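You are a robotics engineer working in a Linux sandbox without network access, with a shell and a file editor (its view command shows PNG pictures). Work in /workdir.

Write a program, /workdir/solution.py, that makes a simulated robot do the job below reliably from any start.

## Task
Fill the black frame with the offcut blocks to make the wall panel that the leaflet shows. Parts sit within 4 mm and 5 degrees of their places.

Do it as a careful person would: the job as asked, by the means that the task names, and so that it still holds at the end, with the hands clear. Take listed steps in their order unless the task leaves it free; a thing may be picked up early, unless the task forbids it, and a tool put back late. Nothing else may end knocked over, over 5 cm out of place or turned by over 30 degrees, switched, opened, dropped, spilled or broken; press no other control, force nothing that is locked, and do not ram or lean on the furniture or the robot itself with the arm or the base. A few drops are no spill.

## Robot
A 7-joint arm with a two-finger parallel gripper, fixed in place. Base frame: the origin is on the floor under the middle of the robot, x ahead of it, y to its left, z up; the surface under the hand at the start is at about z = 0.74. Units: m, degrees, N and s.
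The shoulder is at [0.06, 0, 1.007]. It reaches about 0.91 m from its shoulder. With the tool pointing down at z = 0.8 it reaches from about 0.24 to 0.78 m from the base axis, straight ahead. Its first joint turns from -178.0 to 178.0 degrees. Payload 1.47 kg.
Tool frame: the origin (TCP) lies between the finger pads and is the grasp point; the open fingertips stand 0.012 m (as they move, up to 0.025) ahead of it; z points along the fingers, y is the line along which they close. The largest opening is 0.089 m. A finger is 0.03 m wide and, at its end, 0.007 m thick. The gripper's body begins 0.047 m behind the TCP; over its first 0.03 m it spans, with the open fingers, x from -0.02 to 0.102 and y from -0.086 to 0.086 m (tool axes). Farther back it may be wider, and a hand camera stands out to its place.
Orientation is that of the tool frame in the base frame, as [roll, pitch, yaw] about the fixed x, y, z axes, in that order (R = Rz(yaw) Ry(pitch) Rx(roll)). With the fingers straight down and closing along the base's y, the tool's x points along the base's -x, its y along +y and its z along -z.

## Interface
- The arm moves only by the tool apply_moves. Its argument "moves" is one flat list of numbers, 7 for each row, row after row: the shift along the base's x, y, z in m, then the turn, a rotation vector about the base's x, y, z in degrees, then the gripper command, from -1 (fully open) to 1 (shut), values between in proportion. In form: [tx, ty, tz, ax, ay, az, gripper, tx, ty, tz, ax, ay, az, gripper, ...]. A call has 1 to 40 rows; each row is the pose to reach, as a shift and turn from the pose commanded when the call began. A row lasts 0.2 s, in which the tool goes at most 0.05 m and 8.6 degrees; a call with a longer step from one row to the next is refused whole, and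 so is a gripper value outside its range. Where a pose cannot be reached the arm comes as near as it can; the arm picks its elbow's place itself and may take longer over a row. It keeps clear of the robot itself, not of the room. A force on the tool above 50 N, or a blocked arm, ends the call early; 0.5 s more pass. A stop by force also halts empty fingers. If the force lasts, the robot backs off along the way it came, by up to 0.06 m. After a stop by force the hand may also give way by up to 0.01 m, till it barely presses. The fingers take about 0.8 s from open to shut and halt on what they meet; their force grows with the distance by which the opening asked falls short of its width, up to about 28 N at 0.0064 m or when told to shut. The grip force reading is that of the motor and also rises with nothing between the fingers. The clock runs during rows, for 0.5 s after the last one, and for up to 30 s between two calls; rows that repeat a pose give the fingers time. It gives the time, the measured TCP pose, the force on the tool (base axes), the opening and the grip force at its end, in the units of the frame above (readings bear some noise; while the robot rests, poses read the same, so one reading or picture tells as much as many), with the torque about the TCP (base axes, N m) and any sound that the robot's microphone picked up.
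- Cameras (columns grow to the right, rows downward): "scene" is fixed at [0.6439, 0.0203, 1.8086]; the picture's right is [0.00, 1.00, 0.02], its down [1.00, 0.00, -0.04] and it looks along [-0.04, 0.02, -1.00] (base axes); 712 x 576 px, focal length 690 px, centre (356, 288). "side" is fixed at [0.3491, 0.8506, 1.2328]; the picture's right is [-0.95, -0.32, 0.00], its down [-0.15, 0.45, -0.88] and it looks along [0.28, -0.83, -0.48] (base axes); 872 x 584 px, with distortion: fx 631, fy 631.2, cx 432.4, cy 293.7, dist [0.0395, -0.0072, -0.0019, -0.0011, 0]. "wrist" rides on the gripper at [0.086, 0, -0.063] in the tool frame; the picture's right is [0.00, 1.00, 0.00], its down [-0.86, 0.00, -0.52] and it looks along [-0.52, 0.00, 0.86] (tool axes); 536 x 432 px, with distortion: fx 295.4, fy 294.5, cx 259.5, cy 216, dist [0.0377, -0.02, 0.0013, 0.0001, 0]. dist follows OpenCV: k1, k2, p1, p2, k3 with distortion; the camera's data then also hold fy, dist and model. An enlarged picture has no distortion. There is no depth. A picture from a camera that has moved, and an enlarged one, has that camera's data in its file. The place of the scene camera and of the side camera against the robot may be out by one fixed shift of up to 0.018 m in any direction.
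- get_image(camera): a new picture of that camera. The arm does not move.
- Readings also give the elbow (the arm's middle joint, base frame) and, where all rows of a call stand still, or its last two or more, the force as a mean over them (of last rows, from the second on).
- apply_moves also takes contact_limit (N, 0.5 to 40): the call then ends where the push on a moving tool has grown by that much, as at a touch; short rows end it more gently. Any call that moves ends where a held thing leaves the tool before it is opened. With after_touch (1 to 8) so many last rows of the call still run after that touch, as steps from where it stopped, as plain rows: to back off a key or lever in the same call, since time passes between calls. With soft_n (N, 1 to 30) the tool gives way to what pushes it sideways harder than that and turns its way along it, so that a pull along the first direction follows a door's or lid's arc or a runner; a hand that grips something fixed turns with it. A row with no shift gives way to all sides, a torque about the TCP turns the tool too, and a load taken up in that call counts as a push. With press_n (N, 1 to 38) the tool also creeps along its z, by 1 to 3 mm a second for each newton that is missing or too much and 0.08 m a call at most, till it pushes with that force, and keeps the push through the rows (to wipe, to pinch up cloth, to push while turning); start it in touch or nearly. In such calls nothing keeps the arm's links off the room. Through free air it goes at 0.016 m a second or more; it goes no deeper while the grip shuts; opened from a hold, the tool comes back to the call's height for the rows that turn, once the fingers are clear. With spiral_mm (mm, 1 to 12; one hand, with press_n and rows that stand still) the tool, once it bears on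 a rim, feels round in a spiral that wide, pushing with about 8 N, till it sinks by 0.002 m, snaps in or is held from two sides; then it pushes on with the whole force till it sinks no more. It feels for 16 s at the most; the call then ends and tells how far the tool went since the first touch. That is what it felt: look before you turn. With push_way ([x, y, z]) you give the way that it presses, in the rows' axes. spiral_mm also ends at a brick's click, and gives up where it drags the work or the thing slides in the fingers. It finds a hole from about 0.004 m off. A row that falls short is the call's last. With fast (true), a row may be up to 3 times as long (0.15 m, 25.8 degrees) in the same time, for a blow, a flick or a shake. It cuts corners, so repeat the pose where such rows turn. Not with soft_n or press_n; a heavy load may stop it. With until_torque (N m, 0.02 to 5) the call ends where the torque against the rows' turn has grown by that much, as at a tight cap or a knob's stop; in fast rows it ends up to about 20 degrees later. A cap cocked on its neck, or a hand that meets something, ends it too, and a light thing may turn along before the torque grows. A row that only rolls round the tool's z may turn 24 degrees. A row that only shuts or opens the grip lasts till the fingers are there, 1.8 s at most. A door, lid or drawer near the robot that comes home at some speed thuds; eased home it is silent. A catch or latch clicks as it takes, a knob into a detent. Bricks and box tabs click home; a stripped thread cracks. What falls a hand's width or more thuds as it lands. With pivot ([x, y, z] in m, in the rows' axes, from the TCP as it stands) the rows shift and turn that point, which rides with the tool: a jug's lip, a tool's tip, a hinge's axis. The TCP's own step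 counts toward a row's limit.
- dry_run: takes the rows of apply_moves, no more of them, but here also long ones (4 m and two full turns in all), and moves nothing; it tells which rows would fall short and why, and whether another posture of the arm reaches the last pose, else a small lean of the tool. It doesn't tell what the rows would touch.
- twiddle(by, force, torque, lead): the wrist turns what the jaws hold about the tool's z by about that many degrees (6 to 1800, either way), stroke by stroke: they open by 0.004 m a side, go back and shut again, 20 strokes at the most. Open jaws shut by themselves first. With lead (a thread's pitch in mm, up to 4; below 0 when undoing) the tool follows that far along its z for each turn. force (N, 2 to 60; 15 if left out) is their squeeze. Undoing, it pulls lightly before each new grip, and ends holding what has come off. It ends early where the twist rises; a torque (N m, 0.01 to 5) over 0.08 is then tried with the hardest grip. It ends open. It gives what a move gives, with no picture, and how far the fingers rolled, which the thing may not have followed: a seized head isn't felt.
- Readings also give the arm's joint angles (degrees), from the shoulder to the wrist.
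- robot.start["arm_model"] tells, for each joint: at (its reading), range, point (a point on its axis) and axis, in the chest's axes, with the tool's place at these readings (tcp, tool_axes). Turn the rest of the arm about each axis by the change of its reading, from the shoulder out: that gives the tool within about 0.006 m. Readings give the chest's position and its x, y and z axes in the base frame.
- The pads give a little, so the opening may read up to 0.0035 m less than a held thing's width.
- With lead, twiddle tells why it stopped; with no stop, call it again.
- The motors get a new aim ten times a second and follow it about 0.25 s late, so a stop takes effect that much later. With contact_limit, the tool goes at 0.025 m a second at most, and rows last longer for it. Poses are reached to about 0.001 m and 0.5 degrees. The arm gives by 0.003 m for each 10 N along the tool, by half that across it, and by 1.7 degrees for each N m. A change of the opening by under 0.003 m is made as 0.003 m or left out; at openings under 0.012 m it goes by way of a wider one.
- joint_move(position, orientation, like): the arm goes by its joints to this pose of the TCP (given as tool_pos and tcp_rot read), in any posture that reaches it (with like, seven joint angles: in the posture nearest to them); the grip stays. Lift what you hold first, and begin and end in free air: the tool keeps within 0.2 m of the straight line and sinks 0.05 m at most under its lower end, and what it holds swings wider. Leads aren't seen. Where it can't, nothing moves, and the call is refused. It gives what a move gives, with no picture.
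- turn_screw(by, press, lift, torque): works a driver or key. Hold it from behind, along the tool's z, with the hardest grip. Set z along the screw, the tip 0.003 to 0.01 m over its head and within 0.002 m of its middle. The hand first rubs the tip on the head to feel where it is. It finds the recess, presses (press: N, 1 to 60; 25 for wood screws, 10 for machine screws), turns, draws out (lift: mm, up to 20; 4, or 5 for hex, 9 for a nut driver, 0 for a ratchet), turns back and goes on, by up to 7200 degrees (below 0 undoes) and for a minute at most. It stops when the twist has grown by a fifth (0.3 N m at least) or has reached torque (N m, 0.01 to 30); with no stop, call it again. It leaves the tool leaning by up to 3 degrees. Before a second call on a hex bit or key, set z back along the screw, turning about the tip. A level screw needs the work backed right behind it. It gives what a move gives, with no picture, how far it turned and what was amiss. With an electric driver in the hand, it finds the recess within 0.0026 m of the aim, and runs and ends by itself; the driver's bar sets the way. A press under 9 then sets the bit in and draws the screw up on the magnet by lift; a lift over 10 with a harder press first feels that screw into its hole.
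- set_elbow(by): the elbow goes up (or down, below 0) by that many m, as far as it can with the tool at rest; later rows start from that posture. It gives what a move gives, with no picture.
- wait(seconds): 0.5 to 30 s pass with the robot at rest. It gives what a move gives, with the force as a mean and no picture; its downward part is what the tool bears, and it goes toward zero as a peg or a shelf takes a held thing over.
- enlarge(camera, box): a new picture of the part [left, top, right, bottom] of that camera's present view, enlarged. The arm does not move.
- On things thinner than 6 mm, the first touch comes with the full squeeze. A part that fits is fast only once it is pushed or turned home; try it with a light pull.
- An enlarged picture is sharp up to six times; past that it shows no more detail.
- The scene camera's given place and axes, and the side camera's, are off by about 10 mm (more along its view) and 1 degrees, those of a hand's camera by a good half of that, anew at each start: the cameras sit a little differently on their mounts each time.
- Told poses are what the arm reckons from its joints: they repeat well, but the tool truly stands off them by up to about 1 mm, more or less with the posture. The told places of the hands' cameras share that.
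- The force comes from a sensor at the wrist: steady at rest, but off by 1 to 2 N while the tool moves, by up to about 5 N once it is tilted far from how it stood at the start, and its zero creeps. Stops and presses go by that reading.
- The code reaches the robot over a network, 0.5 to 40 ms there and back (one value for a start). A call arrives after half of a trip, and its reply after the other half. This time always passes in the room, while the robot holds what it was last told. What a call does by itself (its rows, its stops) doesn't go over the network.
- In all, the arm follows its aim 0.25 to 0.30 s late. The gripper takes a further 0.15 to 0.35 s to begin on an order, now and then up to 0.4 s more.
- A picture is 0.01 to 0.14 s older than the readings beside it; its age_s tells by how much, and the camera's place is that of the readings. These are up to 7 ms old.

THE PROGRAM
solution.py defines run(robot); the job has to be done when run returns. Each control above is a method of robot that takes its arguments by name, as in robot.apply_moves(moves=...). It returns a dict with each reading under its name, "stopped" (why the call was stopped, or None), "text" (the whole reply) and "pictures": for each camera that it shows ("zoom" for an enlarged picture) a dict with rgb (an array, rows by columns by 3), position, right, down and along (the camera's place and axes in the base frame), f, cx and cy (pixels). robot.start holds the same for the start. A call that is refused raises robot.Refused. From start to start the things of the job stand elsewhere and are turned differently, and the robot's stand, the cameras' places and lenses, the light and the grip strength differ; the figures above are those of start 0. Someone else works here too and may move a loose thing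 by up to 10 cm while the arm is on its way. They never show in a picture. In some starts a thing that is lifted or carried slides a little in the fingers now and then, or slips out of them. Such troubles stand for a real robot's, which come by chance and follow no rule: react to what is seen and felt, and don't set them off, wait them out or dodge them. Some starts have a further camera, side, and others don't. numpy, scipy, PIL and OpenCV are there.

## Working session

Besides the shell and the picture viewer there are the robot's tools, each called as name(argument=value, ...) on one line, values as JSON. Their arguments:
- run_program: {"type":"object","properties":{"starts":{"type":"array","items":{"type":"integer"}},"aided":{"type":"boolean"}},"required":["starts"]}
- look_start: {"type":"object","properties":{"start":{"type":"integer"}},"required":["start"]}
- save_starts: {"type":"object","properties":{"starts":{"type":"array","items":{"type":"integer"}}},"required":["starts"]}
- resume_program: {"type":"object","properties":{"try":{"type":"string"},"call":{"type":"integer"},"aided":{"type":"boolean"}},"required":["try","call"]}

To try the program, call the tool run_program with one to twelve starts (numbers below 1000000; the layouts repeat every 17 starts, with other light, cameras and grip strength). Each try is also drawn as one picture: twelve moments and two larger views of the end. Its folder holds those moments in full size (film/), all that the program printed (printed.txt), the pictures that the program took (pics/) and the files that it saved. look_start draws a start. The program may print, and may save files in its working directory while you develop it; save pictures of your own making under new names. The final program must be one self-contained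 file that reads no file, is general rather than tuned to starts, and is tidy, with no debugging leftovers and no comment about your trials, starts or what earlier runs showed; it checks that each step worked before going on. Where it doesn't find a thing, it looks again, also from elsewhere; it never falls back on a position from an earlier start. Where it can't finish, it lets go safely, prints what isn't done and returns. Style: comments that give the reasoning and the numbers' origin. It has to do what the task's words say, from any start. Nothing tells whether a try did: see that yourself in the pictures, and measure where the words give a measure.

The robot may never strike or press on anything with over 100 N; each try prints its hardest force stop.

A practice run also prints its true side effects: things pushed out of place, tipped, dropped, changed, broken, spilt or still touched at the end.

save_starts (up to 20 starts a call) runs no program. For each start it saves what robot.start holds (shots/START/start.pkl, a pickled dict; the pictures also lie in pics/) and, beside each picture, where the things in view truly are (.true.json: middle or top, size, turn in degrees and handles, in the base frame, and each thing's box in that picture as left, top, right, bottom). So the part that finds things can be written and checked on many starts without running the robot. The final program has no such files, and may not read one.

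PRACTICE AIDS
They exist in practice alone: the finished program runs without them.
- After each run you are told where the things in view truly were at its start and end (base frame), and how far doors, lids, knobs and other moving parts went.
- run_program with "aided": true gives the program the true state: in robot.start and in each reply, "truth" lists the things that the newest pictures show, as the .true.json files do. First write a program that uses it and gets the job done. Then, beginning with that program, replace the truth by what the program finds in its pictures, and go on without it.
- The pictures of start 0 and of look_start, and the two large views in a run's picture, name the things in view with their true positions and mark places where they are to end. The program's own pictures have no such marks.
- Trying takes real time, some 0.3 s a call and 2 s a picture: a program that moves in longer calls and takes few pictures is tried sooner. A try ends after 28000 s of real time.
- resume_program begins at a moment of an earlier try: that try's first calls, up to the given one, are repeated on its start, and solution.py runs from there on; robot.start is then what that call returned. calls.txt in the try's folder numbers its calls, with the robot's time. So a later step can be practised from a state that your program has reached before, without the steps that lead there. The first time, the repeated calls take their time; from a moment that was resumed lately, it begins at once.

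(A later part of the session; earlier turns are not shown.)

```bash
cd /workdir && cat parts/00_head* parts/10_geom* parts/15_kit* parts/20_arm*
```

```text
import itertools
import math

import cv2
import numpy as np
from scipy import ndimage, optimize
from scipy.spatial.transform import Rotation

# ------------------------------------------------------------------ geometry

UP = np.array([0.0, 0.0, 1.0])
CORNERS = np.array(list(itertools.product((-1, 1), repeat=3)), float)


def turn(vector):
    """Rotation matrix of a rotation vector in radians."""
    return cv2.Rodrigues(np.asarray(vector, float))[0]


def turn_of(matrix):
    return Rotation.from_matrix(matrix).as_rotvec()


def pose(position=(0, 0, 0), rotation=None):
    T = np.eye(4)
    T[:3, 3] = position
    if rotation is not None:
        T[:3, :3] = rotation
    return T


def level_pose(position, yaw):
    return pose(position, turn(UP * yaw))


def yaw_of(T):
    return np.arctan2(T[1, 0], T[0, 0])


def tilt_of(T):
    """Angle between a pose's z axis and the vertical, whichever way up."""
    return np.arccos(min(1.0, abs(T[2, 2])))


def wrap(angle, period=2 * np.pi):
    return (angle + period / 2) % period - period / 2


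def unit(v):
    return v / np.maximum(np.linalg.norm(v, axis=-1, keepdims=True), 1e-12)


def to_world(T, points):
    return np.asarray(points) @ T[:3, :3].T + T[:3, 3]


def to_local(T, points):
    return (np.asarray(points) - T[:3, 3]) @ T[:3, :3]


def nudged(T, twist):
    """T shifted and turned along its own axes."""
    return T @ pose(twist[:3], turn(twist[3:]))


class Box:
    """A cuboid: the pose of its middle and its size along its own axes."""

    def __init__(self, T, size):
        self.T, self.size = T, np.array(size, float)
        self.radius = math.hypot(*size) / 2

    @property
    def centre(self):
        return self.T[:3, 3]

    def corners(self):
        return to_world(self.T, CORNERS * self.size / 2)

    def carried_by(self, T):
        return type(self)(T @ self.T, self.size)

    def distance(self, points):
        """Distance of points from the surface, below zero inside."""
        over = np.abs(to_local(self.T, points)) - self.size / 2
        return np.linalg.norm(np.maximum(over, 0), axis=-1) + np.minimum(over.max(axis=-1), 0)

    def may_hide(self, eye, other):
        """A quick test by the spheres round the two boxes."""
        a, b = self.centre - eye, other.centre - eye
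        return math.dist(a * min(1.0, a @ b / (a @ a)), b * min(1.0, a @ b / (b @ b))) < self.radius + other.radius

    def hides(self, eye, points, margin):
        """Which sight lines from the eye to the points pass through the box."""
        a = to_local(self.T, eye)
        way = to_local(self.T, points) - a
        way = np.where(np.abs(way) < 1e-9, 1e-9, way)
        half = self.size / 2 + margin
        t0, t1 = (-half - a) / way, (half - a) / way
        enter, leave = np.minimum(t0, t1).max(axis=-1), np.maximum(t0, t1).min(axis=-1)
        return (enter < leave) & (enter < 1) & (leave > 0)

    def gap(self, other):
        """Widest separation along the 15 separating axes, below zero where the boxes overlap."""
        A, B = self.T[:3, :3].T, other.T[:3, :3].T
        crossed = np.cross(A[:, None], B[None]).reshape(9, 3)
        axes = np.vstack([A, B, unit(crossed[np.linalg.norm(crossed, axis=1) > 1e-3])])
        spans = np.abs(axes @ A.T) @ self.size + np.abs(axes @ B.T) @ other.size
        return (np.abs(axes @ (other.centre - self.centre)) - spans / 2).max()


def box_between(low, high):
    low, high = np.array(low, float), np.array(high, float)
    return Box(pose((low + high) / 2), np.abs(high - low))


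# ------------------------------------------------------------------ the kit

TABLE = 0.740            # height of the table, as the robot's description gives it
MAT = 0.012              # thickness of the green mat
UNIT = 0.024             # every length on the leaflet is a multiple of this
LENGTHS = (0.048, 0.072, 0.096, 0.120)
WIDTH = 0.036            # of every block
THIN, THICK = 0.017, 0.031   # blocks are within 1 mm of these
BEVEL = 0.0015           # on all edges of a block

# The frame's own axes: x along the rows (to the right on the leaflet), y toward the hanger.
FRAME_SIZE = np.array([0.314, 0.222, 0.016])
INSIDE = np.array([0.290, 0.198])   # 2 mm longer than a row
CHANNEL, PITCH = 0.038, 0.040       # width of a row's channel, and from row to row: the ribs are 2 mm
DEPTH = 0.007                       # from the rim down to the floor; the ribs are 1.5 mm lower
ROW_COUNT, ROW_UNITS = 5, 12


# ------------------------------------------------------------------ the arm

WIDEST = 0.089           # largest opening
FINGER = 0.030           # width of a finger
ROW_STEP, ROW_TURN, ROWS = 0.04, np.radians(8), 40   # a little under the limits of a row


def tip_length(opening):
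    """How far the fingertips stand ahead of the TCP.

    They swing on an arc: 25 mm at the most (near 18 mm opening) and 12 mm when fully open.
    """
    return 0.025 - 0.013 * ((opening - 0.018) / (WIDEST - 0.018)) ** 2


def finger_boxes(opening):
    """The fingers in the tool frame: 7 mm thick at their ends and thicker toward the knuckles."""
    tip, inner = tip_length(opening), opening / 2
    parts = ((0.008, tip - 0.005, tip), (0.014, tip - 0.040, tip - 0.005), (0.040, -0.050, tip - 0.040))
    return [box_between((-FINGER / 2, side * inner, back), (FINGER / 2, side * (inner + thick), front))
            for side in (-1, 1) for thick, back, front in parts]


def hand_boxes(opening):
    """Fingers, gripper body, hand camera with its bracket, and wrist in the tool frame."""
    return finger_boxes(opening) + [
        box_between((-0.025, -0.086, -0.080), (0.025, 0.086, -0.047)),
        box_between((-0.050, -0.070, -0.150), (0.045, 0.070, -0.080)),
        box_between((0.0, -0.020, -0.120), (0.104, 0.020, -0.047)),
        box_between((-0.060, -0.060, -0.330), (0.060, 0.060, -0.150))]


def tool_down(position, heading):
    """Tool pose with the fingers straight down and its x (the camera's side) toward the heading."""
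    return pose(position, turn(UP * heading) @ np.diag([1.0, -1.0, -1.0]))


def backed_off(T, distance):
    return nudged(T, (0, 0, -distance, 0, 0, 0))


def shifted(T, shift):
    return pose(T[:3, 3] + shift, T[:3, :3])


def azimuth(position):
    return np.arctan2(position[1], position[0])


def twist_and_lean(T):
    """A tool orientation as a turn from the radial direction and a lean from straight down.

    The turn is, but for its sign, the last joint's angle, so it must never pass 180 degrees.
    """
    axis = np.cross(-UP, T[:3, 2])
    lean = unit(axis) * np.arctan2(np.linalg.norm(axis), -T[2, 2])
    return wrap(yaw_of(turn(-lean) @ T[:3, :3]) - azimuth(T[:3, 3])), lean


def path_between(A, B, step=ROW_STEP):
    """Poses along the straight line from A to B, turning the way that the last joint allows."""
    (twist_a, lean_a), (twist_b, lean_b) = twist_and_lean(A), twist_and_lean(B)
    way = B[:3, 3] - A[:3, 3]
    count = max(1, int(np.ceil(np.linalg.norm(way) / step)))
    while True:
        poses = []
        for s in np.arange(count + 1) / count:
            p = A[:3, 3] + s * way
            T = tool_down(p, azimuth(p) + twist_a + s * (twist_b - twist_a))
            poses.append(pose(p, turn(lean_a + s * (lean_b - lean_a)) @ T[:3, :3]))
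        cosine = min((np.sum(a[:3, :3] * b[:3, :3]) - 1) / 2 for a, b in zip(poses, poses[1:]))
        if cosine >= np.cos(ROW_TURN):
            return poses[1:]
        count += 1 + count // 8


class Kinematics:
    """The arm's model, to tell beforehand which poses it reaches with room to spare."""

    # Joint ranges in degrees with the elbow up: short of the stops, of the stretched elbow
    # (joint 4 near 26) and of the straight wrist (joint 6 at 0).
    LOW = np.radians([-170, -110, -1, 32, -100, 25, -160])
    HIGH = np.radians([170, 112, 1, 178, 100, 150, 160])

    def __init__(self, start):
        model = start["arm_model"]
        chest = pose(start["chest position"], np.array(start["chest axes"]).T)
        self.at = np.radians(model["at"])
        self.points = to_world(chest, model["point"])
        self.axes = unit(np.array(model["axis"]) @ chest[:3, :3].T)
        self.tool = chest @ pose(model["tcp"], Rotation.from_matrix(np.array(model["tool_axes"]).T).as_matrix())

    def forward(self, q):
        T, points, axes = np.eye(4), [], []
        for point, axis, angle in zip(self.points, self.axes, q - self.at):
            points.append(to_world(T, point))
            axes.append(T[:3, :3] @ axis)
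            R = turn(axis * angle)
            T = T @ pose(point - R @ point, R)
        return T @ self.tool, np.array(points), np.array(axes)

    def solve(self, T):
        """Joint angles for a tool pose with the elbow up, or None."""
        q = np.array([azimuth(T[:3, 3]), 0.3, 0.0, 1.8, 0.0, 1.0, -twist_and_lean(T)[0]])
        for _ in range(40):
            now, points, axes = self.forward(q)
            error = np.r_[T[:3, 3] - now[:3, 3], 0.3 * turn_of(T[:3, :3] @ now[:3, :3].T)]
            if np.linalg.norm(error) < 3e-4:
                return q
            J = np.vstack([np.cross(axes, now[:3, 3] - points).T, 0.3 * axes.T])
            J[:, 2] = 0
            step = J.T @ np.linalg.solve(J @ J.T + 1e-5 * np.eye(6), error)
            moved = np.clip(q + step * min(1.0, 0.4 / np.abs(step).max()), self.LOW, self.HIGH)
            if np.abs(moved - q).max() < 1e-4:
                break
            q = moved
        return None


class Arm:
    """Moves to absolute poses, and keeps the newest readings."""

    def __init__(self, robot):
        self.robot = robot
        self.kinematics = Kinematics(robot.start)
        self.read(robot.start)
        self.aim, self.samples = self.T.copy(), 1
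        self.opening = WIDEST

    def read(self, reply):
        self.T = pose(reply["tool_pos"], Rotation.from_euler("xyz", reply["tcp_rot"], degrees=True).as_matrix())
        self.width, self.force = reply["width"], np.array(reply["force"])
        self.joints = np.radians(reply["joint angles"])
        self.stopped = reply["stopped"]

    def reaches(self, T):
        return self.kinematics.solve(T) is not None

    def follow(self, poses, **options):
        """Run through the poses; False if the arm stopped or fell short on the way."""
        for first in range(0, len(poses), ROWS):
            part = poses[first:first + ROWS]
            rows = [np.r_[T[:3, 3] - self.aim[:3, 3], np.degrees(turn_of(T[:3, :3] @ self.aim[:3, :3].T)),
                          1 - 2 * self.opening / WIDEST] for T in part]
            self.read(self.robot.apply_moves(moves=np.concatenate(rows).tolist(), **options))
            miss = np.linalg.inv(part[-1]) @ self.T
            miss = np.r_[miss[:3, 3], turn_of(miss[:3, :3])]
            if self.stopped or np.linalg.norm(miss[:3]) > 0.004 or np.linalg.norm(miss[3:]) > 0.04:
                self.aim, self.samples = self.T.copy(), 1
                return False
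            # Rows count from the commanded pose, which is never told.  The tool comes to rest
            # some 0.4 mm about it, so the mean of the last few misses keeps track of it.
            moved = np.linalg.norm(part[-1][:3, 3] - self.aim[:3, 3]) > 0.002
            self.samples = min(self.samples + moved, 6)
            self.aim = nudged(part[-1], miss * moved / self.samples)
        return True

    def move(self, goal, step=ROW_STEP):
        """Go to the goal on a straight line, and come to rest there."""
        return self.follow(path_between(self.aim, goal, step) + [goal])

    def feel(self, goal, limit=4.0, slow=0.0):
        """Go toward the goal till the tool meets something (then False), the last stretch at half pace."""
        way = goal[:3, 3] - self.aim[:3, 3]
        slowing = shifted(goal, -unit(way) * min(slow, np.linalg.norm(way)))
        poses = path_between(self.aim, slowing, 0.005) + (path_between(slowing, goal, 0.002) if slow else [])
        return self.follow(poses, contact_limit=limit)

    def set_opening(self, opening):
        self.opening = float(np.clip(opening, 0, WIDEST))
        self.follow([self.aim] * 3)

    def unwind(self, T):
        """Go by the joints to a pose in free air, into the elbow-up posture that all plans assume."""
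        angles = Rotation.from_matrix(T[:3, :3]).as_euler("xyz", degrees=True)
        self.read(self.robot.joint_move(position=T[:3, 3].tolist(), orientation=angles.tolist(),
                                        like=np.degrees(self.kinematics.solve(T)).tolist()))
        self.aim, self.samples = self.T.copy(), 1
```

```bash
cd /workdir && cat parts/30_view* parts/40_frame*
```

```text
# ------------------------------------------------------------------ pictures and edges

# Tones are brightness, red against green and yellow against blue, of the logarithms of the colours:
# so contrasts are the same in sun and shade.  Hue changes only where one material ends, while
# brightness also changes at shadows and grain, so hue counts for more.
TONES = np.array([[0.15, 0.15, 0.15], [1, -1, 0], [0.5, 0.5, -1]], np.float32).T
FIXED = 1e-6   # the spread of an unknown that is not to change
INNER = 0.15   # the weight of an edge that lies inside a block's outline
MOUNT_SPREAD = (0.008, 0.008, 0.012, 0.01, 0.01, 0.01)   # m and rad, as the robot's description says


class Mount:
    """How the hand camera truly sits, against its told place."""

    def __init__(self):
        self.error, self.T = np.zeros(6), np.eye(4)

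    def correct(self, step):
        self.error = self.error + step
        self.T = nudged(np.eye(4), self.error)


def camera_pose(picture):
    axes = np.column_stack([picture["right"], picture["down"], picture["along"]])
    return pose(picture["position"], Rotation.from_matrix(axes).as_matrix())


class Camera:
    """The hand camera.  The fixed cameras are too far off, and too badly placed, for this work."""

    def __init__(self, robot, arm):
        picture = robot.start["pictures"]["wrist"]
        self.robot, self.arm, self.mount = robot, arm, Mount()
        self.size = np.array(picture["rgb"].shape[1::-1])
        self.on_tool = np.linalg.inv(arm.T) @ camera_pose(picture)

    def take(self, held=None, low=0, high=np.inf):
        """A view, or its part between two corners.  Enlarged pictures come free of distortion."""
        box = [int(x) for corner in (low, high) for x in np.clip(corner, 0, self.size)]
        picture = self.robot.enlarge(camera="wrist", box=box)["pictures"]["zoom"]
        return View(picture, self.mount, self.arm.T, self.arm.width, held)

    def aimed(self, eye, target):
        """The tool pose that looks from the eye at the target, which then stands clear above the fingers."""
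        along = unit(np.subtract(target, eye))
        right = unit(np.cross(UP, along))
        axes = np.column_stack([right, np.cross(along, right), along]) @ turn((-np.radians(6), 0, 0))
        return pose(eye, axes) @ np.linalg.inv(self.on_tool)


class View:
    """One picture of the hand camera, free of distortion, with the place it was taken from."""

    def __init__(self, picture, mount, tool, opening, held=None):
        self.rgb, self.mount, self.tool = picture["rgb"], mount, tool
        self.told, self.f = camera_pose(picture), picture["f"]
        self.middle = np.array([picture["cx"], picture["cy"]]) - 0.5   # OpenCV counts from a pixel's middle
        self.fingers = [box.carried_by(tool) for box in finger_boxes(opening)]
        self.held = [] if held is None else [held.carried_by(tool)]
        self.light = self.rgb.astype(np.float32) + 12   # the offset keeps the grain of dark parts small
        self.tones = np.log(self.light) @ TONES
        self.free = self.clear()

    @property
    def camera(self):
        return self.told @ self.mount.T

    @property
    def eye(self):
        return self.camera[:3, 3]

    def project(self, points):
        local = to_local(self.camera, points)
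        return (local[..., :2] / np.maximum(local[..., 2:], 1e-3) * self.f + self.middle).astype(np.float32)

    def sees(self, point):
        column, row = self.project(point)
        return 0 <= row < self.free.shape[0] and 0 <= column < self.free.shape[1] and self.free[int(row), int(column)] > 0

    def sample(self, image, points):
        """Values of an image of this view at points in space; zero outside it."""
        pixels = self.project(points)
        flat = pixels.reshape(-1, 2)
        flat = np.pad(flat, ((0, -len(flat) % 1024 or 1024), (0, 0))).reshape(-1, 1024, 2)
        values = cv2.remap(image, flat, None, cv2.INTER_LINEAR).reshape((-1,) + image.shape[2:])
        return values[:pixels.size // 2].reshape(pixels.shape[:-1] + image.shape[2:])

    def clear(self, also=()):
        """Image that is 1 where neither the fingers nor the given boxes are in the way."""
        mask = np.zeros(self.rgb.shape[:2], np.float32)
        mask[3:-3, 3:-3] = 1
        for box in self.fingers + list(also):
            outline = self.project(Box(box.T, box.size + 0.006).corners())
            cv2.fillConvexPoly(mask, cv2.convexHull(outline.clip(-3e4, 3e4).astype(np.int32)), 0)
        return mask


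class Ground:
    """A level grid over a part of the table, to lay the views over each other as seen from above."""

    def __init__(self, low, high, step):
        self.low, self.step = np.array(low[:2], float), step
        self.x, self.y = np.meshgrid(*(np.arange(a, b, step) for a, b in zip(low[:2], high[:2])))

    def points(self, z):
        return np.dstack([self.x, self.y, np.full_like(self.x, z)])

    def layers(self, views, z):
        """For each view its tones on the level z, and where it shows them."""
        points = self.points(z)
        for view in views:
            seen = view.sample(view.clear(view.held), points) > 0.99
            if seen.any():
                pixel = (view.eye[2] - z) / view.f
                yield view.sample(cv2.GaussianBlur(view.tones, (0, 0), 0.5 * self.step / pixel), points), seen

    def edge_field(self, views, z):
        """Edges that lie on the level z, as complex numbers with twice the angle of their normal.

        An edge on another level falls on a different spot in each view, and fades in the mean.
        """
        total, count = np.zeros(self.x.shape, np.complex64), np.zeros(self.x.shape, np.float32)
        for tones, seen in self.layers(views, z):
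            slope = (cv2.Sobel(tones, cv2.CV_32F, 1, 0) + 1j * cv2.Sobel(tones, cv2.CV_32F, 0, 1)) / 8
            field = (slope ** 2).sum(axis=2)
            seen = ndimage.binary_erosion(seen, iterations=2)
            total += seen * field / (np.abs(field) + 0.02 ** 2)   # 0.02 a step: clear of the grain
            count += seen
        return total / (count + 0.3)

    def rectangles(self, field, sizes, least, turns=45):
        """Where rectangles of these sizes have edges on all four sides: (score, size, xy, yaw)."""
        rows, columns = field.shape
        side = int(np.hypot(rows, columns)) + 2
        best = np.zeros((len(sizes), rows, columns), np.float32)
        yaws = np.zeros_like(best)
        for yaw in np.arange(turns) * np.pi / turns:
            to_turned = cv2.getRotationMatrix2D((columns / 2, rows / 2), np.degrees(yaw), 1)
            to_turned[:, 2] += (side - columns) / 2, (side - rows) / 2
            ends = cv2.warpAffine((field * np.exp(-2j * yaw)).real.astype(np.float32), to_turned, (side, side))
            for k, size in enumerate(sizes):
                length, width = np.array(size) / self.step
                along = cv2.blur(-ends, (int(length * 0.45) * 2 + 1, 1))
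                across = cv2.blur(ends, (1, int(width * 0.4) * 2 + 1))
                sides = [np.roll(along, s * round(width / 2), 0) for s in (-1, 1)]
                sides += [np.roll(across, s * round(length / 2), 1) for s in (-1, 1)]
                score = 0.6 * np.minimum.reduce(sides) + 0.1 * sum(sides)   # the weakest side counts most
                score = cv2.warpAffine(score, to_turned, (columns, rows),
                                       flags=cv2.INTER_LINEAR | cv2.WARP_INVERSE_MAP)
                yaws[k][score > best[k]] = yaw
                best[k] = np.maximum(best[k], score)
        peaks = (best > least) & (best == ndimage.maximum_filter(best, (1, 9, 9)))
        found = [(best[k, i, j], sizes[k], self.low + np.array([j, i]) * self.step, yaws[k, i, j])
                 for k, i, j in np.argwhere(peaks)]
        return sorted(found, key=lambda item: -item[0])


def box_edges(box, eye, bevel, spacing=0.008):
    """Sample points on the edges of a bevelled box that can be seen from the eye.

    Gives points, directions and weights in the base frame.  The outline weighs most; of the edges
    inside it, each of the bevel's two borders may or may not show, depending on the light.
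    """
    half, seen_from = box.size / 2, to_local(box.T, eye)
    points, ways, weights = [], [], []
    for k in range(3):
        i, j = (k + 1) % 3, (k + 2) % 3
        count = max(1, int((box.size[k] - 0.005) / spacing))
        spots = (np.arange(count) - (count - 1) / 2) * (box.size[k] - 0.005) / count
        for si, sj in itertools.product((-1, 1), repeat=2):
            over_i, over_j = si * seen_from[i] - half[i], sj * seen_from[j] - half[j]
            slope_shows = over_i + over_j + bevel > 0
            for face_shows, inset in ((over_i > 0, (0, bevel)), (over_j > 0, (bevel, 0))):
                if face_shows or slope_shows:
                    p = np.zeros((count, 3))
                    p[:, k], p[:, i], p[:, j] = spots, si * (half[i] - inset[0]), sj * (half[j] - inset[1])
                    points.append(p)
                    ways.append(np.tile(box.T[:3, k], (count, 1)))
                    weights.append(np.full(count, 1.0 if face_shows != slope_shows else INNER))
    return to_world(box.T, np.vstack(points)), np.vstack(ways), np.concatenate(weights)


def rectangle(T, half, spacing):
    """Sample points round a rectangle in a pose's xy plane, with the directions along it and out of it."""
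    points, ways, outward = [], [], []
    for axis, side in itertools.product((0, 1), (-1, 1)):
        way, out, count = T[:3, 1 - axis], side * T[:3, axis], int(2 * half[1 - axis] / spacing)
        spots = ((np.arange(count) + 0.5) / count * 2 - 1) * (half[1 - axis] - 0.002)
        points += list(T[:3, 3] + out * half[axis] + way * spots[:, None])
        ways += [way] * count
        outward += [out] * count
    return np.array(points), np.array(ways), np.array(outward)


class Edges:
    """Where the picture shows the expected edges: how far each lies off, along its normal, in m."""

    def __init__(self, view, box, samples, reach, others=(), outward=None):
        """With outward, an edge counts only as far as the tones change that way on leaving the box."""
        eye, (points, ways, weights) = view.eye, samples
        keep = view.sample(view.free, points) > 0.99
        for other in others:
            if keep.any() and other.may_hide(eye, box):
                keep &= ~other.hides(eye, points, 0.001)
        self.view, self.points, ways, self.prior = view, points[keep], ways[keep], weights[keep]
        normals = unit(np.cross(self.points - eye, ways))
        self.normals = normals * np.sign(np.sum(normals * (self.points - box.centre), axis=1))[:, None]
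        pixel = np.linalg.norm(self.points - eye, axis=1) / view.f
        self.noise = np.hypot(0.0002, 0.4 * pixel)   # 0.2 mm for the told pose and the model's shape
        self.offset = self.strength = np.zeros(len(self.points))
        if not keep.any():
            return
        span = max(1.3 * reach, 3 * np.median(pixel))
        across = np.linspace(-span, span, 41)
        strips = (self.points[:, None, None] + self.normals[:, None, None] * across[:, None, None]
                  + ways[:, None, None] * np.linspace(-0.003, 0.003, 7)[:, None])
        pixels = view.project(strips).clip(0, np.array(view.rgb.shape[1::-1], np.float32) - 1)
        profiles = cv2.remap(view.light, pixels.reshape(len(pixels), -1, 2), None, cv2.INTER_LINEAR)
        profiles = profiles.reshape(len(pixels), 41, 7, 3).mean(axis=2)
        # Divided, not logged: a logarithm would draw a blurred edge toward its darker side.
        profiles = profiles / profiles.mean(axis=1, keepdims=True) @ TONES
        blur = max(1.5, 0.8 * np.median(pixel) / (span / 20))
        slope = ndimage.gaussian_filter1d(profiles, blur, axis=1, order=1, mode="nearest")
        slope = np.linalg.norm(slope, axis=2) if outward is None else np.maximum(slope @ outward, 0)
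        slope *= 2.5 * np.hypot(blur, np.median(pixel) / (span / 20))   # now about the height of the step
        before, at, after = slope[:, :-2], slope[:, 1:-1], slope[:, 2:]
        merit = np.sqrt(at) * ((at >= before) & (at > after)) * np.exp(-0.5 * (across[1:-1] / reach) ** 2)
        pick = np.arange(len(merit)), merit.argmax(axis=1)
        before, at, after = before[pick], at[pick], after[pick]
        between = 0.5 * (before - after) / np.minimum(before - 2 * at + after, -1e-9)
        self.offset = across[1:-1][pick[1]] + between.clip(-0.5, 0.5) * span / 20
        self.strength = (merit[pick] > 0) * at ** 2 / (at ** 2 + 0.05 ** 2)   # a step of 0.05 is a faint edge

    def by_motion(self, T):
        """How each edge shifts when a thing at T moves along and about its own axes."""
        normals = self.normals @ T[:3, :3]
        return np.hstack([normals, np.cross(to_local(T, self.points), normals)])

    def hits(self, tolerance):
        """How well each expected edge is borne out, from 0 to 1."""
        return self.strength * np.exp(-0.5 * (self.offset / np.hypot(tolerance, self.noise)) ** 2)


def robust_step(edges, jacobians, reach, spread, now):
    """The change of the unknowns that lays most edges on their places.

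    The unknowns stand at 'now' and are expected within 'spread' of zero.  Edges that
    disagree with the rest (shadows, neighbours, grain) lose their weight round by round.
    """
    J = np.vstack(jacobians)
    offset, noise = (np.concatenate([getattr(e, name) for e in edges]) for name in ("offset", "noise"))
    noise = np.hypot(noise, reach / 4)
    base = np.concatenate([e.prior * e.strength for e in edges]) / noise ** 2 / 4   # neighbours err alike
    stiffness = 1 / np.asarray(spread, float) ** 2
    weight = base
    for _ in range(6):
        information = J.T @ (J * weight[:, None]) + np.diag(stiffness)
        step = np.linalg.solve(information, J.T @ (weight * offset) - stiffness * now)
        weight = base / (1 + ((offset - J @ step) / noise) ** 2) ** 2
    return step, np.sqrt(np.diag(np.linalg.inv(information)))


def agreement(edges, tolerance):
    """The share of the expected edges that the pictures show; low as well where few are in sight."""
    return sum(e.prior @ e.hits(tolerance) for e in edges) / max(sum(e.prior.sum() for e in edges), 10)


def fit(views, things, spreads, reaches, others=(), calibrate=False):
    """Lay things on their edges in the views, looking less far for the edges round by round.

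    Each thing has seven unknowns: three shifts, three turns and one measure of its size; its
    spread tells how far each may be off.  With calibrate, the camera's mount is found along with
    them.  Gives the things, and how sure each of their unknowns is.
    """
    mount, count = views[0].mount, len(things)
    spread = np.concatenate([*spreads, MOUNT_SPREAD if calibrate else [FIXED] * 6])
    total = np.r_[np.zeros(7 * count), mount.error * calibrate]
    for reach in reaches:
        edges, jacobians = [], []
        for k, thing in enumerate(things):
            for e in thing.edges(views, reach, [*others, *things[:k], *things[k + 1:]]):
                J = np.zeros((len(e.points), len(total)))
                J[:, 7 * k:7 * k + 7] = np.c_[e.by_motion(thing.T), thing.by_size(e)]
                J[:, -6:] = -e.by_motion(e.view.camera)
                edges.append(e)
                jacobians.append(J)
        step, doubt = robust_step(edges, jacobians, reach, spread, total)
        total += step
        things = [thing.changed(step[7 * k:7 * k + 7]) for k, thing in enumerate(things)]
        mount.correct(step[-6:] * calibrate)
    return things, doubt[:-6].reshape(count, 7)


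# ------------------------------------------------------------------ the frame

TO_GREEN = np.array([0.1, -1.0, -0.2])   # how the tones change from the black frame to the green mat
TO_WHITE = np.array([1.0, 0.0, 0.0])


def row_middle(row):
    return ((ROW_COUNT - 1) / 2 - row) * PITCH


class Frame(Box):
    """The black frame, without its hanger.  Its size is its outline as the pictures show it."""

    LYING = (0.02, 0.02, FIXED, FIXED, FIXED, 0.1, FIXED)
    NUDGED = (0.003, 0.003, 0.001, FIXED, FIXED, 0.01, FIXED)   # the arm's told height is good to 1 mm
    SHADED = LYING[:6] + (0.001,)   # the shade at its foot may make it look a little larger

    def edges(self, views, reach, others):
        return self.outline(views, reach, others) + self.feet(views, reach, others)

    def outline(self, views, reach, others):
        """The outer edges against the mat, which show from afar."""
        found = []
        for view in views:
            points, ways, weights = box_edges(self, view.eye, 0.0005, 0.010)
            keep = (weights == 1) & (np.abs(to_local(self.T, points)[:, 0]) > 0.025)   # clear of the hanger
            samples = points[keep], ways[keep], weights[keep]
            found.append(Edges(view, self, samples, reach, [*others, *view.held], TO_GREEN))
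        return found

    def feet(self, views, reach, others):
        """Where the dark faces of ribs and rim meet the lighter floor, which shows only from close by."""
        found, floor = [], FRAME_SIZE[2] / 2 - DEPTH
        for view, row in itertools.product([v for v in views if v.eye[2] < TABLE + 0.23], range(ROW_COUNT)):
            channel = Box(nudged(self.T, (0, row_middle(row), floor, 0, 0, 0)), (INSIDE[0], CHANNEL, 0))
            points, ways, outward = rectangle(channel.T, channel.size / 2, 0.012)
            keep = np.sum(outward * (points - view.eye), axis=1) > 0.03   # enough of the face shows
            for other in near(channel, others):
                keep &= other.distance(points) > 0.002
            samples = points[keep], ways[keep], np.ones(keep.sum())
            found.append(Edges(view, channel, samples, reach, [*others, *view.held], -TO_WHITE))
        return found

    def by_size(self, edges):
        outer = np.any(np.abs(to_local(self.T, edges.points)[:, :2]) > INSIDE / 2 + 0.005, axis=1)
        return np.abs(edges.normals @ self.T[:3, :2]).sum(axis=1) * outer

    def changed(self, step):
        return Frame(nudged(self.T, step[:6]), self.size + np.array([2, 2, 0]) * step[6])


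def search_frame(views, low, high, others=()):
    """The frame within an area, either way round, or None."""
    ground = Ground(low, high, 0.004)
    field = ground.edge_field(views, TABLE + MAT + FRAME_SIZE[2] * 0.75)
    best, least = None, 0.25
    for _, _, xy, yaw in ground.rectangles(field, [FRAME_SIZE[:2]], 0.1, turns=120)[:6]:
        frame = Frame(level_pose((*xy, TABLE + MAT + FRAME_SIZE[2] / 2), yaw), FRAME_SIZE)
        (frame,), _ = fit(views, [frame], [Frame.LYING], (0.010, 0.007, 0.005, 0.003), others)
        share = agreement(frame.outline(views, 0.006, others), 0.004)   # lenient: the mount may be unknown yet
        if share > least:
            best, least = frame, share
    return best


def hanger_side(views, frame):
    """Above zero where the brass hanger is on the frame's +y side, below zero on its -y side."""
    spots = np.array([(x, 0.111 + y, -0.006) for x in (-0.010, -0.007, 0.007, 0.010) for y in (0.006, 0.009, 0.012)])
    yellow = []
    for side in (1, -1):
        values = []
        for view in views:
            tab, beside = (to_world(frame.T, (spots + (dx, 0, 0)) * (1, side, 1)) for dx in (0, 0.04))
            if view.sample(view.clear(view.held), np.vstack([tab, beside])).min() > 0.99:
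                values.append(np.median(view.sample(view.tones, tab) - view.sample(view.tones, beside), axis=0)[1:].sum())
        yellow.append(np.median(values) if values else 0.0)
    return yellow[0] - yellow[1]


def find_mat(views, frame):
    """The mat: the smallest rectangle round the green area that the frame lies on."""
    ground = Ground(frame.centre - 0.6, frame.centre + 0.6, 0.004)
    layers = np.ma.array([np.ma.array(tones @ TO_GREEN, mask=~seen) for tones, seen in ground.layers(views, TABLE + MAT)])
    green = np.ma.median(layers, axis=0).filled(-1)
    away = frame.distance(ground.points(frame.centre[2]))
    black, round_it = np.median(green[away < 0]), np.percentile(green[(away > 0) & (away < 0.05)], 75)
    mask = green > black + 0.45 * (round_it - black)
    labels = ndimage.label(mask | (away < 0.02))[0]
    mask = ndimage.binary_opening(mask & (labels == labels[away < 0][0]), iterations=2)
    xy, size, angle = cv2.minAreaRect(np.c_[ground.x[mask], ground.y[mask]].astype(np.float32))
    return Box(level_pose((*xy, TABLE + MAT / 2), np.radians(angle)), (*np.add(size, ground.step), MAT))
```

```bash
cd /workdir && cat parts/42_leaflet* parts/45_blocks* parts/50_grasp*
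```

```text
# ------------------------------------------------------------------ the leaflet

# Measured on the leaflet, from the middle of its drawing, x to the right and y up.
DRAWING = np.array([0.362, 0.258])            # outside of the black border
DRAWN_UNIT, DRAWN_PITCH = 0.0284, 0.0486
BOARD = box_between((-0.195, -0.145, -0.25), (0.237, 0.170, 0.003))   # with room for the stand behind it
WORD_END = 0.219                              # in the margin, THIN ends at 0.215 and THICK at 0.223


class Piece:
    """One block of the leaflet: its place, and the real block that is to fill it."""

    def __init__(self, row, first, units, thin, colour):
        self.row, self.first, self.thin, self.colour = row, first, thin, colour
        self.length, self.block = units * UNIT, None
        self.x = (first + units / 2 - ROW_UNITS / 2) * UNIT      # in the frame's axes
        self.y = row_middle(row)

    def __str__(self):
        kind = "thin" if self.thin else "thick"
        return f"the {kind} {self.length * 1000:.0f} mm block of row {self.row + 1}, {self.first * UNIT * 1000:.0f} mm from the left"


def dark_quadrilaterals(view):
    """Outlines that may be the drawing's black border, clockwise, the largest first."""
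    bright = cv2.GaussianBlur(view.rgb.max(axis=2).astype(np.float32), (0, 0), 0.7)
    found = []
    for share in (0.35, 0.5, 0.65):
        dark = (bright < share * ndimage.maximum_filter(bright, 15)).astype(np.uint8)
        for contour in cv2.findContours(dark, cv2.RETR_LIST, cv2.CHAIN_APPROX_NONE)[0]:
            area = cv2.contourArea(contour)
            if area > 0.02 * dark.size:
                corners = cv2.approxPolyDP(cv2.convexHull(contour), 0.1 * np.sqrt(area), True)
                if len(corners) == 4 and abs(cv2.contourArea(corners) / area - 1) < 0.1:
                    found.append(corners[:, 0].astype(np.float32))
    return sorted(found, key=cv2.contourArea, reverse=True)


def fit_drawing(view, T):
    """Lay the drawing on the outside of its border: its pose, and the share of the border that shows."""
    for reach in (0.008, 0.005, 0.003, 0.002, 0.002):
        points, ways, _ = rectangle(T, DRAWING / 2, 0.012)
        edges = Edges(view, Box(T, (*DRAWING, 0)), (points, ways, np.ones(len(points))), reach, outward=TO_WHITE)
        T = nudged(T, robust_step([edges], [edges.by_motion(T)], reach, [0.05] * 3 + [0.2] * 3, 0)[0])
    return T, edges.hits(0.001).sum() / len(points)


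def find_drawing(view):
    """The pose of the drawing, upright and on a board that stands on the table, or None."""
    lens = np.array([[view.f, 0, view.middle[0]], [0, view.f, view.middle[1]], [0, 0, 1]])
    model = np.array([(-1, 1, 0), (1, 1, 0), (1, -1, 0), (-1, -1, 0)]) * (*DRAWING, 0) / 2
    for corners in dark_quadrilaterals(view):
        solved = [cv2.solvePnP(model, np.roll(corners, k, axis=0), lens, None)[1:] for k in range(4)]
        T = max((view.camera @ pose(t.ravel(), turn(r.ravel())) for r, t in solved), key=lambda T: T[2, 1])
        T, share = fit_drawing(view, T)
        if share > 0.7 and abs(to_world(T, (0, -DRAWING[1] / 2, 0))[2] - TABLE) < 0.035:
            return T
    return None


def read_drawing(view, T):
    """The pieces that the drawing shows, or None where it does not read as whole rows of blocks."""
    def tones(x, y):
        points = to_world(T, np.dstack(np.meshgrid(x, y, 0)))
        return view.sample(view.tones, points) if view.sample(view.free, points).min() > 0.99 else None

    pieces = []
    for row in range(ROW_COUNT):
        y = ((ROW_COUNT - 1) / 2 - row) * DRAWN_PITCH
        # Along the row at 20 samples a unit, above and below the printed length.
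        x = (np.arange(20 * ROW_UNITS + 1) / 20 - ROW_UNITS / 2) * DRAWN_UNIT
        strip = tones(x, y + np.array([-17, -15, -13, -11, 11, 13, 15, 17]) / 1000)
        x = np.arange(0.187, 0.228, 0.0005)
        word = tones(x, y + np.linspace(-0.004, 0.004, 9))
        if strip is None or word is None:
            return None
        ink = word[..., 0].mean(axis=0)
        ink = (ink.max() - ink) / max(np.ptp(ink), 1e-6)
        thin = x[ink > 0.4].max() < WORD_END if (ink > 0.4).any() else True
        strip = strip.mean(axis=0)
        change = np.linalg.norm(strip[3:] - strip[:-3], axis=1)
        joints = [k for k in range(1, ROW_UNITS) if change[20 * k - 5:20 * k + 3].max() > 0.12]
        for first, last in zip([0] + joints, joints + [ROW_UNITS]):
            colour = np.median(strip[20 * first + 5:20 * last - 4], axis=0)
            pieces.append(Piece(row, first, last - first, thin, colour))
    return pieces if all(np.isclose(piece.length, LENGTHS).any() for piece in pieces) else None


# ------------------------------------------------------------------ the blocks

COARSE = (0.005, 0.004, 0.003, 0.002, 0.0015, 0.001)   # how far the rounds of a fit look for edges


class Block(Box):
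    """A wooden block: x along its length, z up through its thickness."""

    FLAT = (0.01, 0.01, FIXED, FIXED, FIXED, 0.15, 0.001)     # it lies on a known level
    LOOSE = (0.01, 0.01, 0.006, 0.2, 0.2, 0.15, 0.0007)
    TOLERANCE = 0.0008                                        # of an edge that counts as seen

    @property
    def thin(self):
        return self.size[2] < (THIN + THICK) / 2

    @property
    def flat(self):
        return tilt_of(self.T) < 0.002

    def edges(self, views, reach, others):
        return [Edges(view, self, box_edges(self, view.eye, BEVEL), reach, [*others, *view.held])
                for view in showing(views, self) or views[:1]]

    def by_size(self, edges):
        return edges.normals @ self.T[:3, 2] * (to_local(self.T, edges.points)[:, 2] > 0)

    def changed(self, step):
        """Its underside stays put when its thickness changes."""
        nominal = THIN if self.thin else THICK
        growth = np.clip(self.size[2] + step[6], nominal - 0.001, nominal + 0.001) - self.size[2]
        return type(self)(nudged(self.T, step[:6] + (0, 0, growth / 2, 0, 0, 0)), self.size + UP * growth)

    def rating(self, views, others):
        """How well the views bear the block out, from 0 to 1; its worst side counts for much."""
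        edges = self.edges(views, 2 * self.TOLERANCE, others)
        local = np.vstack([to_local(self.T, e.points) for e in edges]) / self.size * 2
        prior, hits = (np.concatenate(x) for x in zip(*((e.prior, e.hits(self.TOLERANCE)) for e in edges)))
        sides = [sign * local[:, axis] > 0.9 for axis in (0, 1) for sign in (-1, 1)]
        shares = [(prior[side] @ hits[side] + 0.3) / (prior[side].sum() + 0.6) for side in sides]
        return (0.6 * np.mean(shares) + 0.4 * min(shares)) * min(1.0, prior.sum() / 10)

    def refit(self, views, others, reaches=COARSE):
        """The block laid on the views, and its rating."""
        (block,), _ = fit(views, [self], [self.FLAT if self.flat else self.LOOSE], reaches, others)
        return block, block.rating(views, others)


class Seated(Block):
    """A block in its channel.  Ribs and neighbours hide its sides, so only its top face counts."""

    FLAT = (0.003, 0.0007, FIXED, FIXED, FIXED, 0.01, 0.0003)
    TOLERANCE = 0.0013   # the border may show on either side of the bevel

    def edges(self, views, reach, others):
        half = (self.size - BEVEL) / 2
        points, ways, _ = rectangle(nudged(self.T, (0, 0, half[2], 0, 0, 0)), half, 0.008)
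        others = [Box(other.T, other.size - 0.005) for other in others]   # so that they do not hide the joints
        return [Edges(view, self, (points, ways, np.ones(len(points))), reach, [*others, *view.held])
                for view in showing(views, self) or views[:1]]


def lying(xy, yaw, level, length, thickness, kind=Block):
    return kind(level_pose((*xy, level + thickness / 2), yaw), (length, WIDTH, thickness))


def showing(views, box):
    """The nearest views that have the middle of a box in sight; far and grazing ones add little."""
    return sorted((view for view in views if view.sees(box.centre)), key=lambda v: math.dist(v.eye, box.centre))[:6]


def near(box, others, within=0.0):
    return [other for other in others if math.dist(other.centre, box.centre) < other.radius + box.radius + within]


def top_of(box):
    return box.corners()[:, 2].max()


def top_faces(views, low, high, tops, least):
    """Spots that look like a block's top face, the best first: (score, xy, yaw, height, length)."""
    ground = Ground(low, high, 0.002)
    sizes = [(length - BEVEL, WIDTH - BEVEL) for length in LENGTHS]
    spots = [(score, xy, yaw, top, size[0] + BEVEL) for top in tops
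             for score, size, xy, yaw in ground.rectangles(ground.edge_field(views, top), sizes, least)]
    return sorted(spots, key=lambda spot: -spot[0])


class Scene:
    """The things that blocks lie on or beside."""

    def __init__(self, mat, frame, board):
        self.table = box_between((0.1, -1, TABLE - 0.1), (1.2, 1, TABLE))
        self.mat, self.frame, self.board = mat, frame, board

    @property
    def floor(self):
        """The frame without its rim and ribs."""
        return Box(nudged(self.frame.T, (0, 0, -DEPTH / 2, 0, 0, 0)), FRAME_SIZE - UP * DEPTH)

    def clearance(self, block, others):
        """How far a block is from what could bear it; below zero where it would be sunk into something."""
        least = min(block.gap(thing) for thing in [self.table, self.mat, self.floor, self.board] + others)
        return least if least < 0 else max(0, min(least, block.gap(self.frame)))

    def guesses(self, xy, yaw, top, length, others):
        """Ways for a block to lie with the middle of its top face near a spot: flat, or leaning."""
        bearers = [self.table, self.mat, self.floor, self.frame] + others
        for thickness in (THIN, THICK):
            for thing in bearers:
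                level = top_of(thing)
                if abs(level + thickness - top) < 0.008 and thing.distance((*xy, level)) < 0.004:
                    block = lying(xy, yaw, level, length, thickness)
                    if self.clearance(block, others) > -0.003:
                        yield block
            flat = lying(xy, yaw, top - thickness, length, thickness)
            for way in np.arange(8) * np.pi / 4:
                # It leans down toward this way, by about the height of the mat's edge over half its span.
                down = np.array([np.cos(way), np.sin(way), 0])
                span = np.abs(down @ flat.T[:3, :3]) @ flat.size
                lean = turn(np.cross(UP, down) * min(0.42, 0.022 / span))
                block = Block(nudged(pose((*xy, top), lean @ flat.T[:3, :3]), (0, 0, -thickness / 2, 0, 0, 0)), flat.size)
                if abs(self.clearance(block, others)) < 0.007 and self.propped(block, bearers, 0.007):
                    yield block

    @staticmethod
    def propped(block, bearers, slack):
        """Whether something bears the raised half of a leaning block."""
        under = to_world(block.T, np.array(list(itertools.product(*[np.linspace(-0.5, 0.5, 7)] * 2, [-0.5]))) * block.size)
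        raised = under[under[:, 2] > max(under[:, 2].mean() - 0.002, under[:, 2].min() + 0.004)]
        return any(top_of(thing) > under[:, 2].min() + 0.003 and np.any(thing.distance(raised) < slack) for thing in bearers)

    def search(self, views, spots, known, wanted):
        """The blocks at these spots, but for the known ones; it stops once it is sure of all that are wanted."""
        sure, unsure = [], []
        for _, xy, yaw, top, length in spots:
            if len(sure) >= wanted:
                break
            core = lying(xy, yaw, top - 0.008, length, 0.004)
            others = near(core, known + [block for block, _ in sure], 0.04)
            if len(showing(views, core)) < 2 or any(core.gap(t) < -0.003 for t in others + [self.board, self.floor]):
                continue
            best = None, 0.0
            for guess in sorted(self.guesses(xy, yaw, top, length, others), key=lambda guess: not guess.flat):
                if best[1] > 0.7 and not guess.flat:
                    break
                block, rating = guess.refit(views, others)
                if not block.flat:   # a leaning block has more freedom to fit, and must do better
                    rating = rating - 0.04 if self.propped(block, [self.mat, self.frame] + others, 0.004) else 0
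                if rating > best[1] and abs(self.clearance(block, others)) < 0.004:
                    best = block, rating
            if best[1] > 0.45:
                (sure if best[1] > 0.7 else unsure).append(best)
        for block, rating in sorted(unsure, key=lambda item: -item[1]):
            if all(block.gap(other) > -0.003 for other, _ in sure):
                sure.append((block, rating))
        return [block for block, _ in sure]

    def colour(self, views, block, blocks):
        """The tones of a block's top face against those of the nearest bare mat, which shares its light."""
        grid = np.array(list(itertools.product(np.linspace(-0.4, 0.4, 7), np.linspace(-0.35, 0.35, 5), [0.5])))
        face = to_world(block.T, grid * block.size)
        bare = Ground(block.centre - 0.2, block.centre + 0.2, 0.008).points(TABLE + MAT).reshape(-1, 3)
        bare = bare[np.all(np.abs(to_local(self.mat.T, bare)[:, :2]) < self.mat.size[:2] / 2 - 0.008, axis=1)]
        things = near(block, blocks, 0.2) + [self.frame]
        bare = bare[np.min([thing.distance(bare) for thing in things], axis=0) > 0.014]
        bare = bare[np.argsort(block.distance(bare))[:60]]
        found = []
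        for view in showing(views, block):   # the first, steepest ones have the least sheen
            top, mat = (points[view.sample(view.free, points) > 0.99] for points in (face, bare))
            if len(top) > 10 and len(mat) > 10:
                found.append(np.median(view.sample(view.tones, top), axis=0) - np.median(view.sample(view.tones, mat), axis=0))
        return np.median(found[:3], axis=0) if found else np.full(3, np.nan)


# ------------------------------------------------------------------ grasps

PLAY = 0.007      # of each open finger; the gaps between the laid-out blocks are some 30 mm
HOVER = 0.055     # the hand looks at a block from this far back before it goes down

# Height of the fingertips over a block's underside.  Once the block sits in its channel, they must
# clear the rim, and for a thick block the thin rows beside it.
THIN_HOLD, THICK_HOLD = DEPTH + 0.0015, THIN + 0.0035


class Grasp:
    """A way to hold a block.  Only a plain one, square across its middle, suits the frame."""

    def __init__(self, block, quarter, pitch=0.0, roll=0.0, along=0.0):
        self.width = block.size[1 - quarter % 2]
        self.opening = self.width + 2 * PLAY
        self.plain = not (quarter % 2 or pitch or roll or along)
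        self.cost = 0.3 * (quarter % 2) + abs(pitch) + 4 * abs(roll) + 12 * abs(along)
        if self.plain:
            height = THIN_HOLD if block.thin else THICK_HOLD
        else:   # deeper, as far as the lowest corner of a leaning finger allows
            height = max(block.size[2] - 0.02, 0.004) + FINGER / 2 * abs(np.sin(pitch))
        tips = level_pose((0, 0, height - block.size[2] / 2), quarter * np.pi / 2) @ tool_down((along, 0, 0), 0)
        tips = tips @ pose(rotation=turn((0, pitch, 0)) @ turn((roll, 0, 0)))
        self.on_block = backed_off(tips, tip_length(self.width))


def grasps(block):
    """Ways to hold a block, the plainest first.  Leaning the hand adds reach, or gets it past things."""
    found = []
    for quarter in range(4):
        if block.size[1 - quarter % 2] + 2 * PLAY < WIDEST:
            spare = block.size[quarter % 2] / 2 - 0.02
            alongs = (0, -spare / 2, spare / 2, -spare, spare) if spare > 0.01 else (0,)
            found += [Grasp(block, quarter, pitch, roll, along) for along in alongs
                      for pitch in np.radians(np.arange(-50, 51, 10)) for roll in np.radians((0, -7, 7, -14, 14))]
    return sorted(found, key=lambda grasp: grasp.cost)


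def is_clear(boxes, things, margin):
    return all(box.gap(thing) > margin for box in boxes for thing in near(box, things, margin))
```

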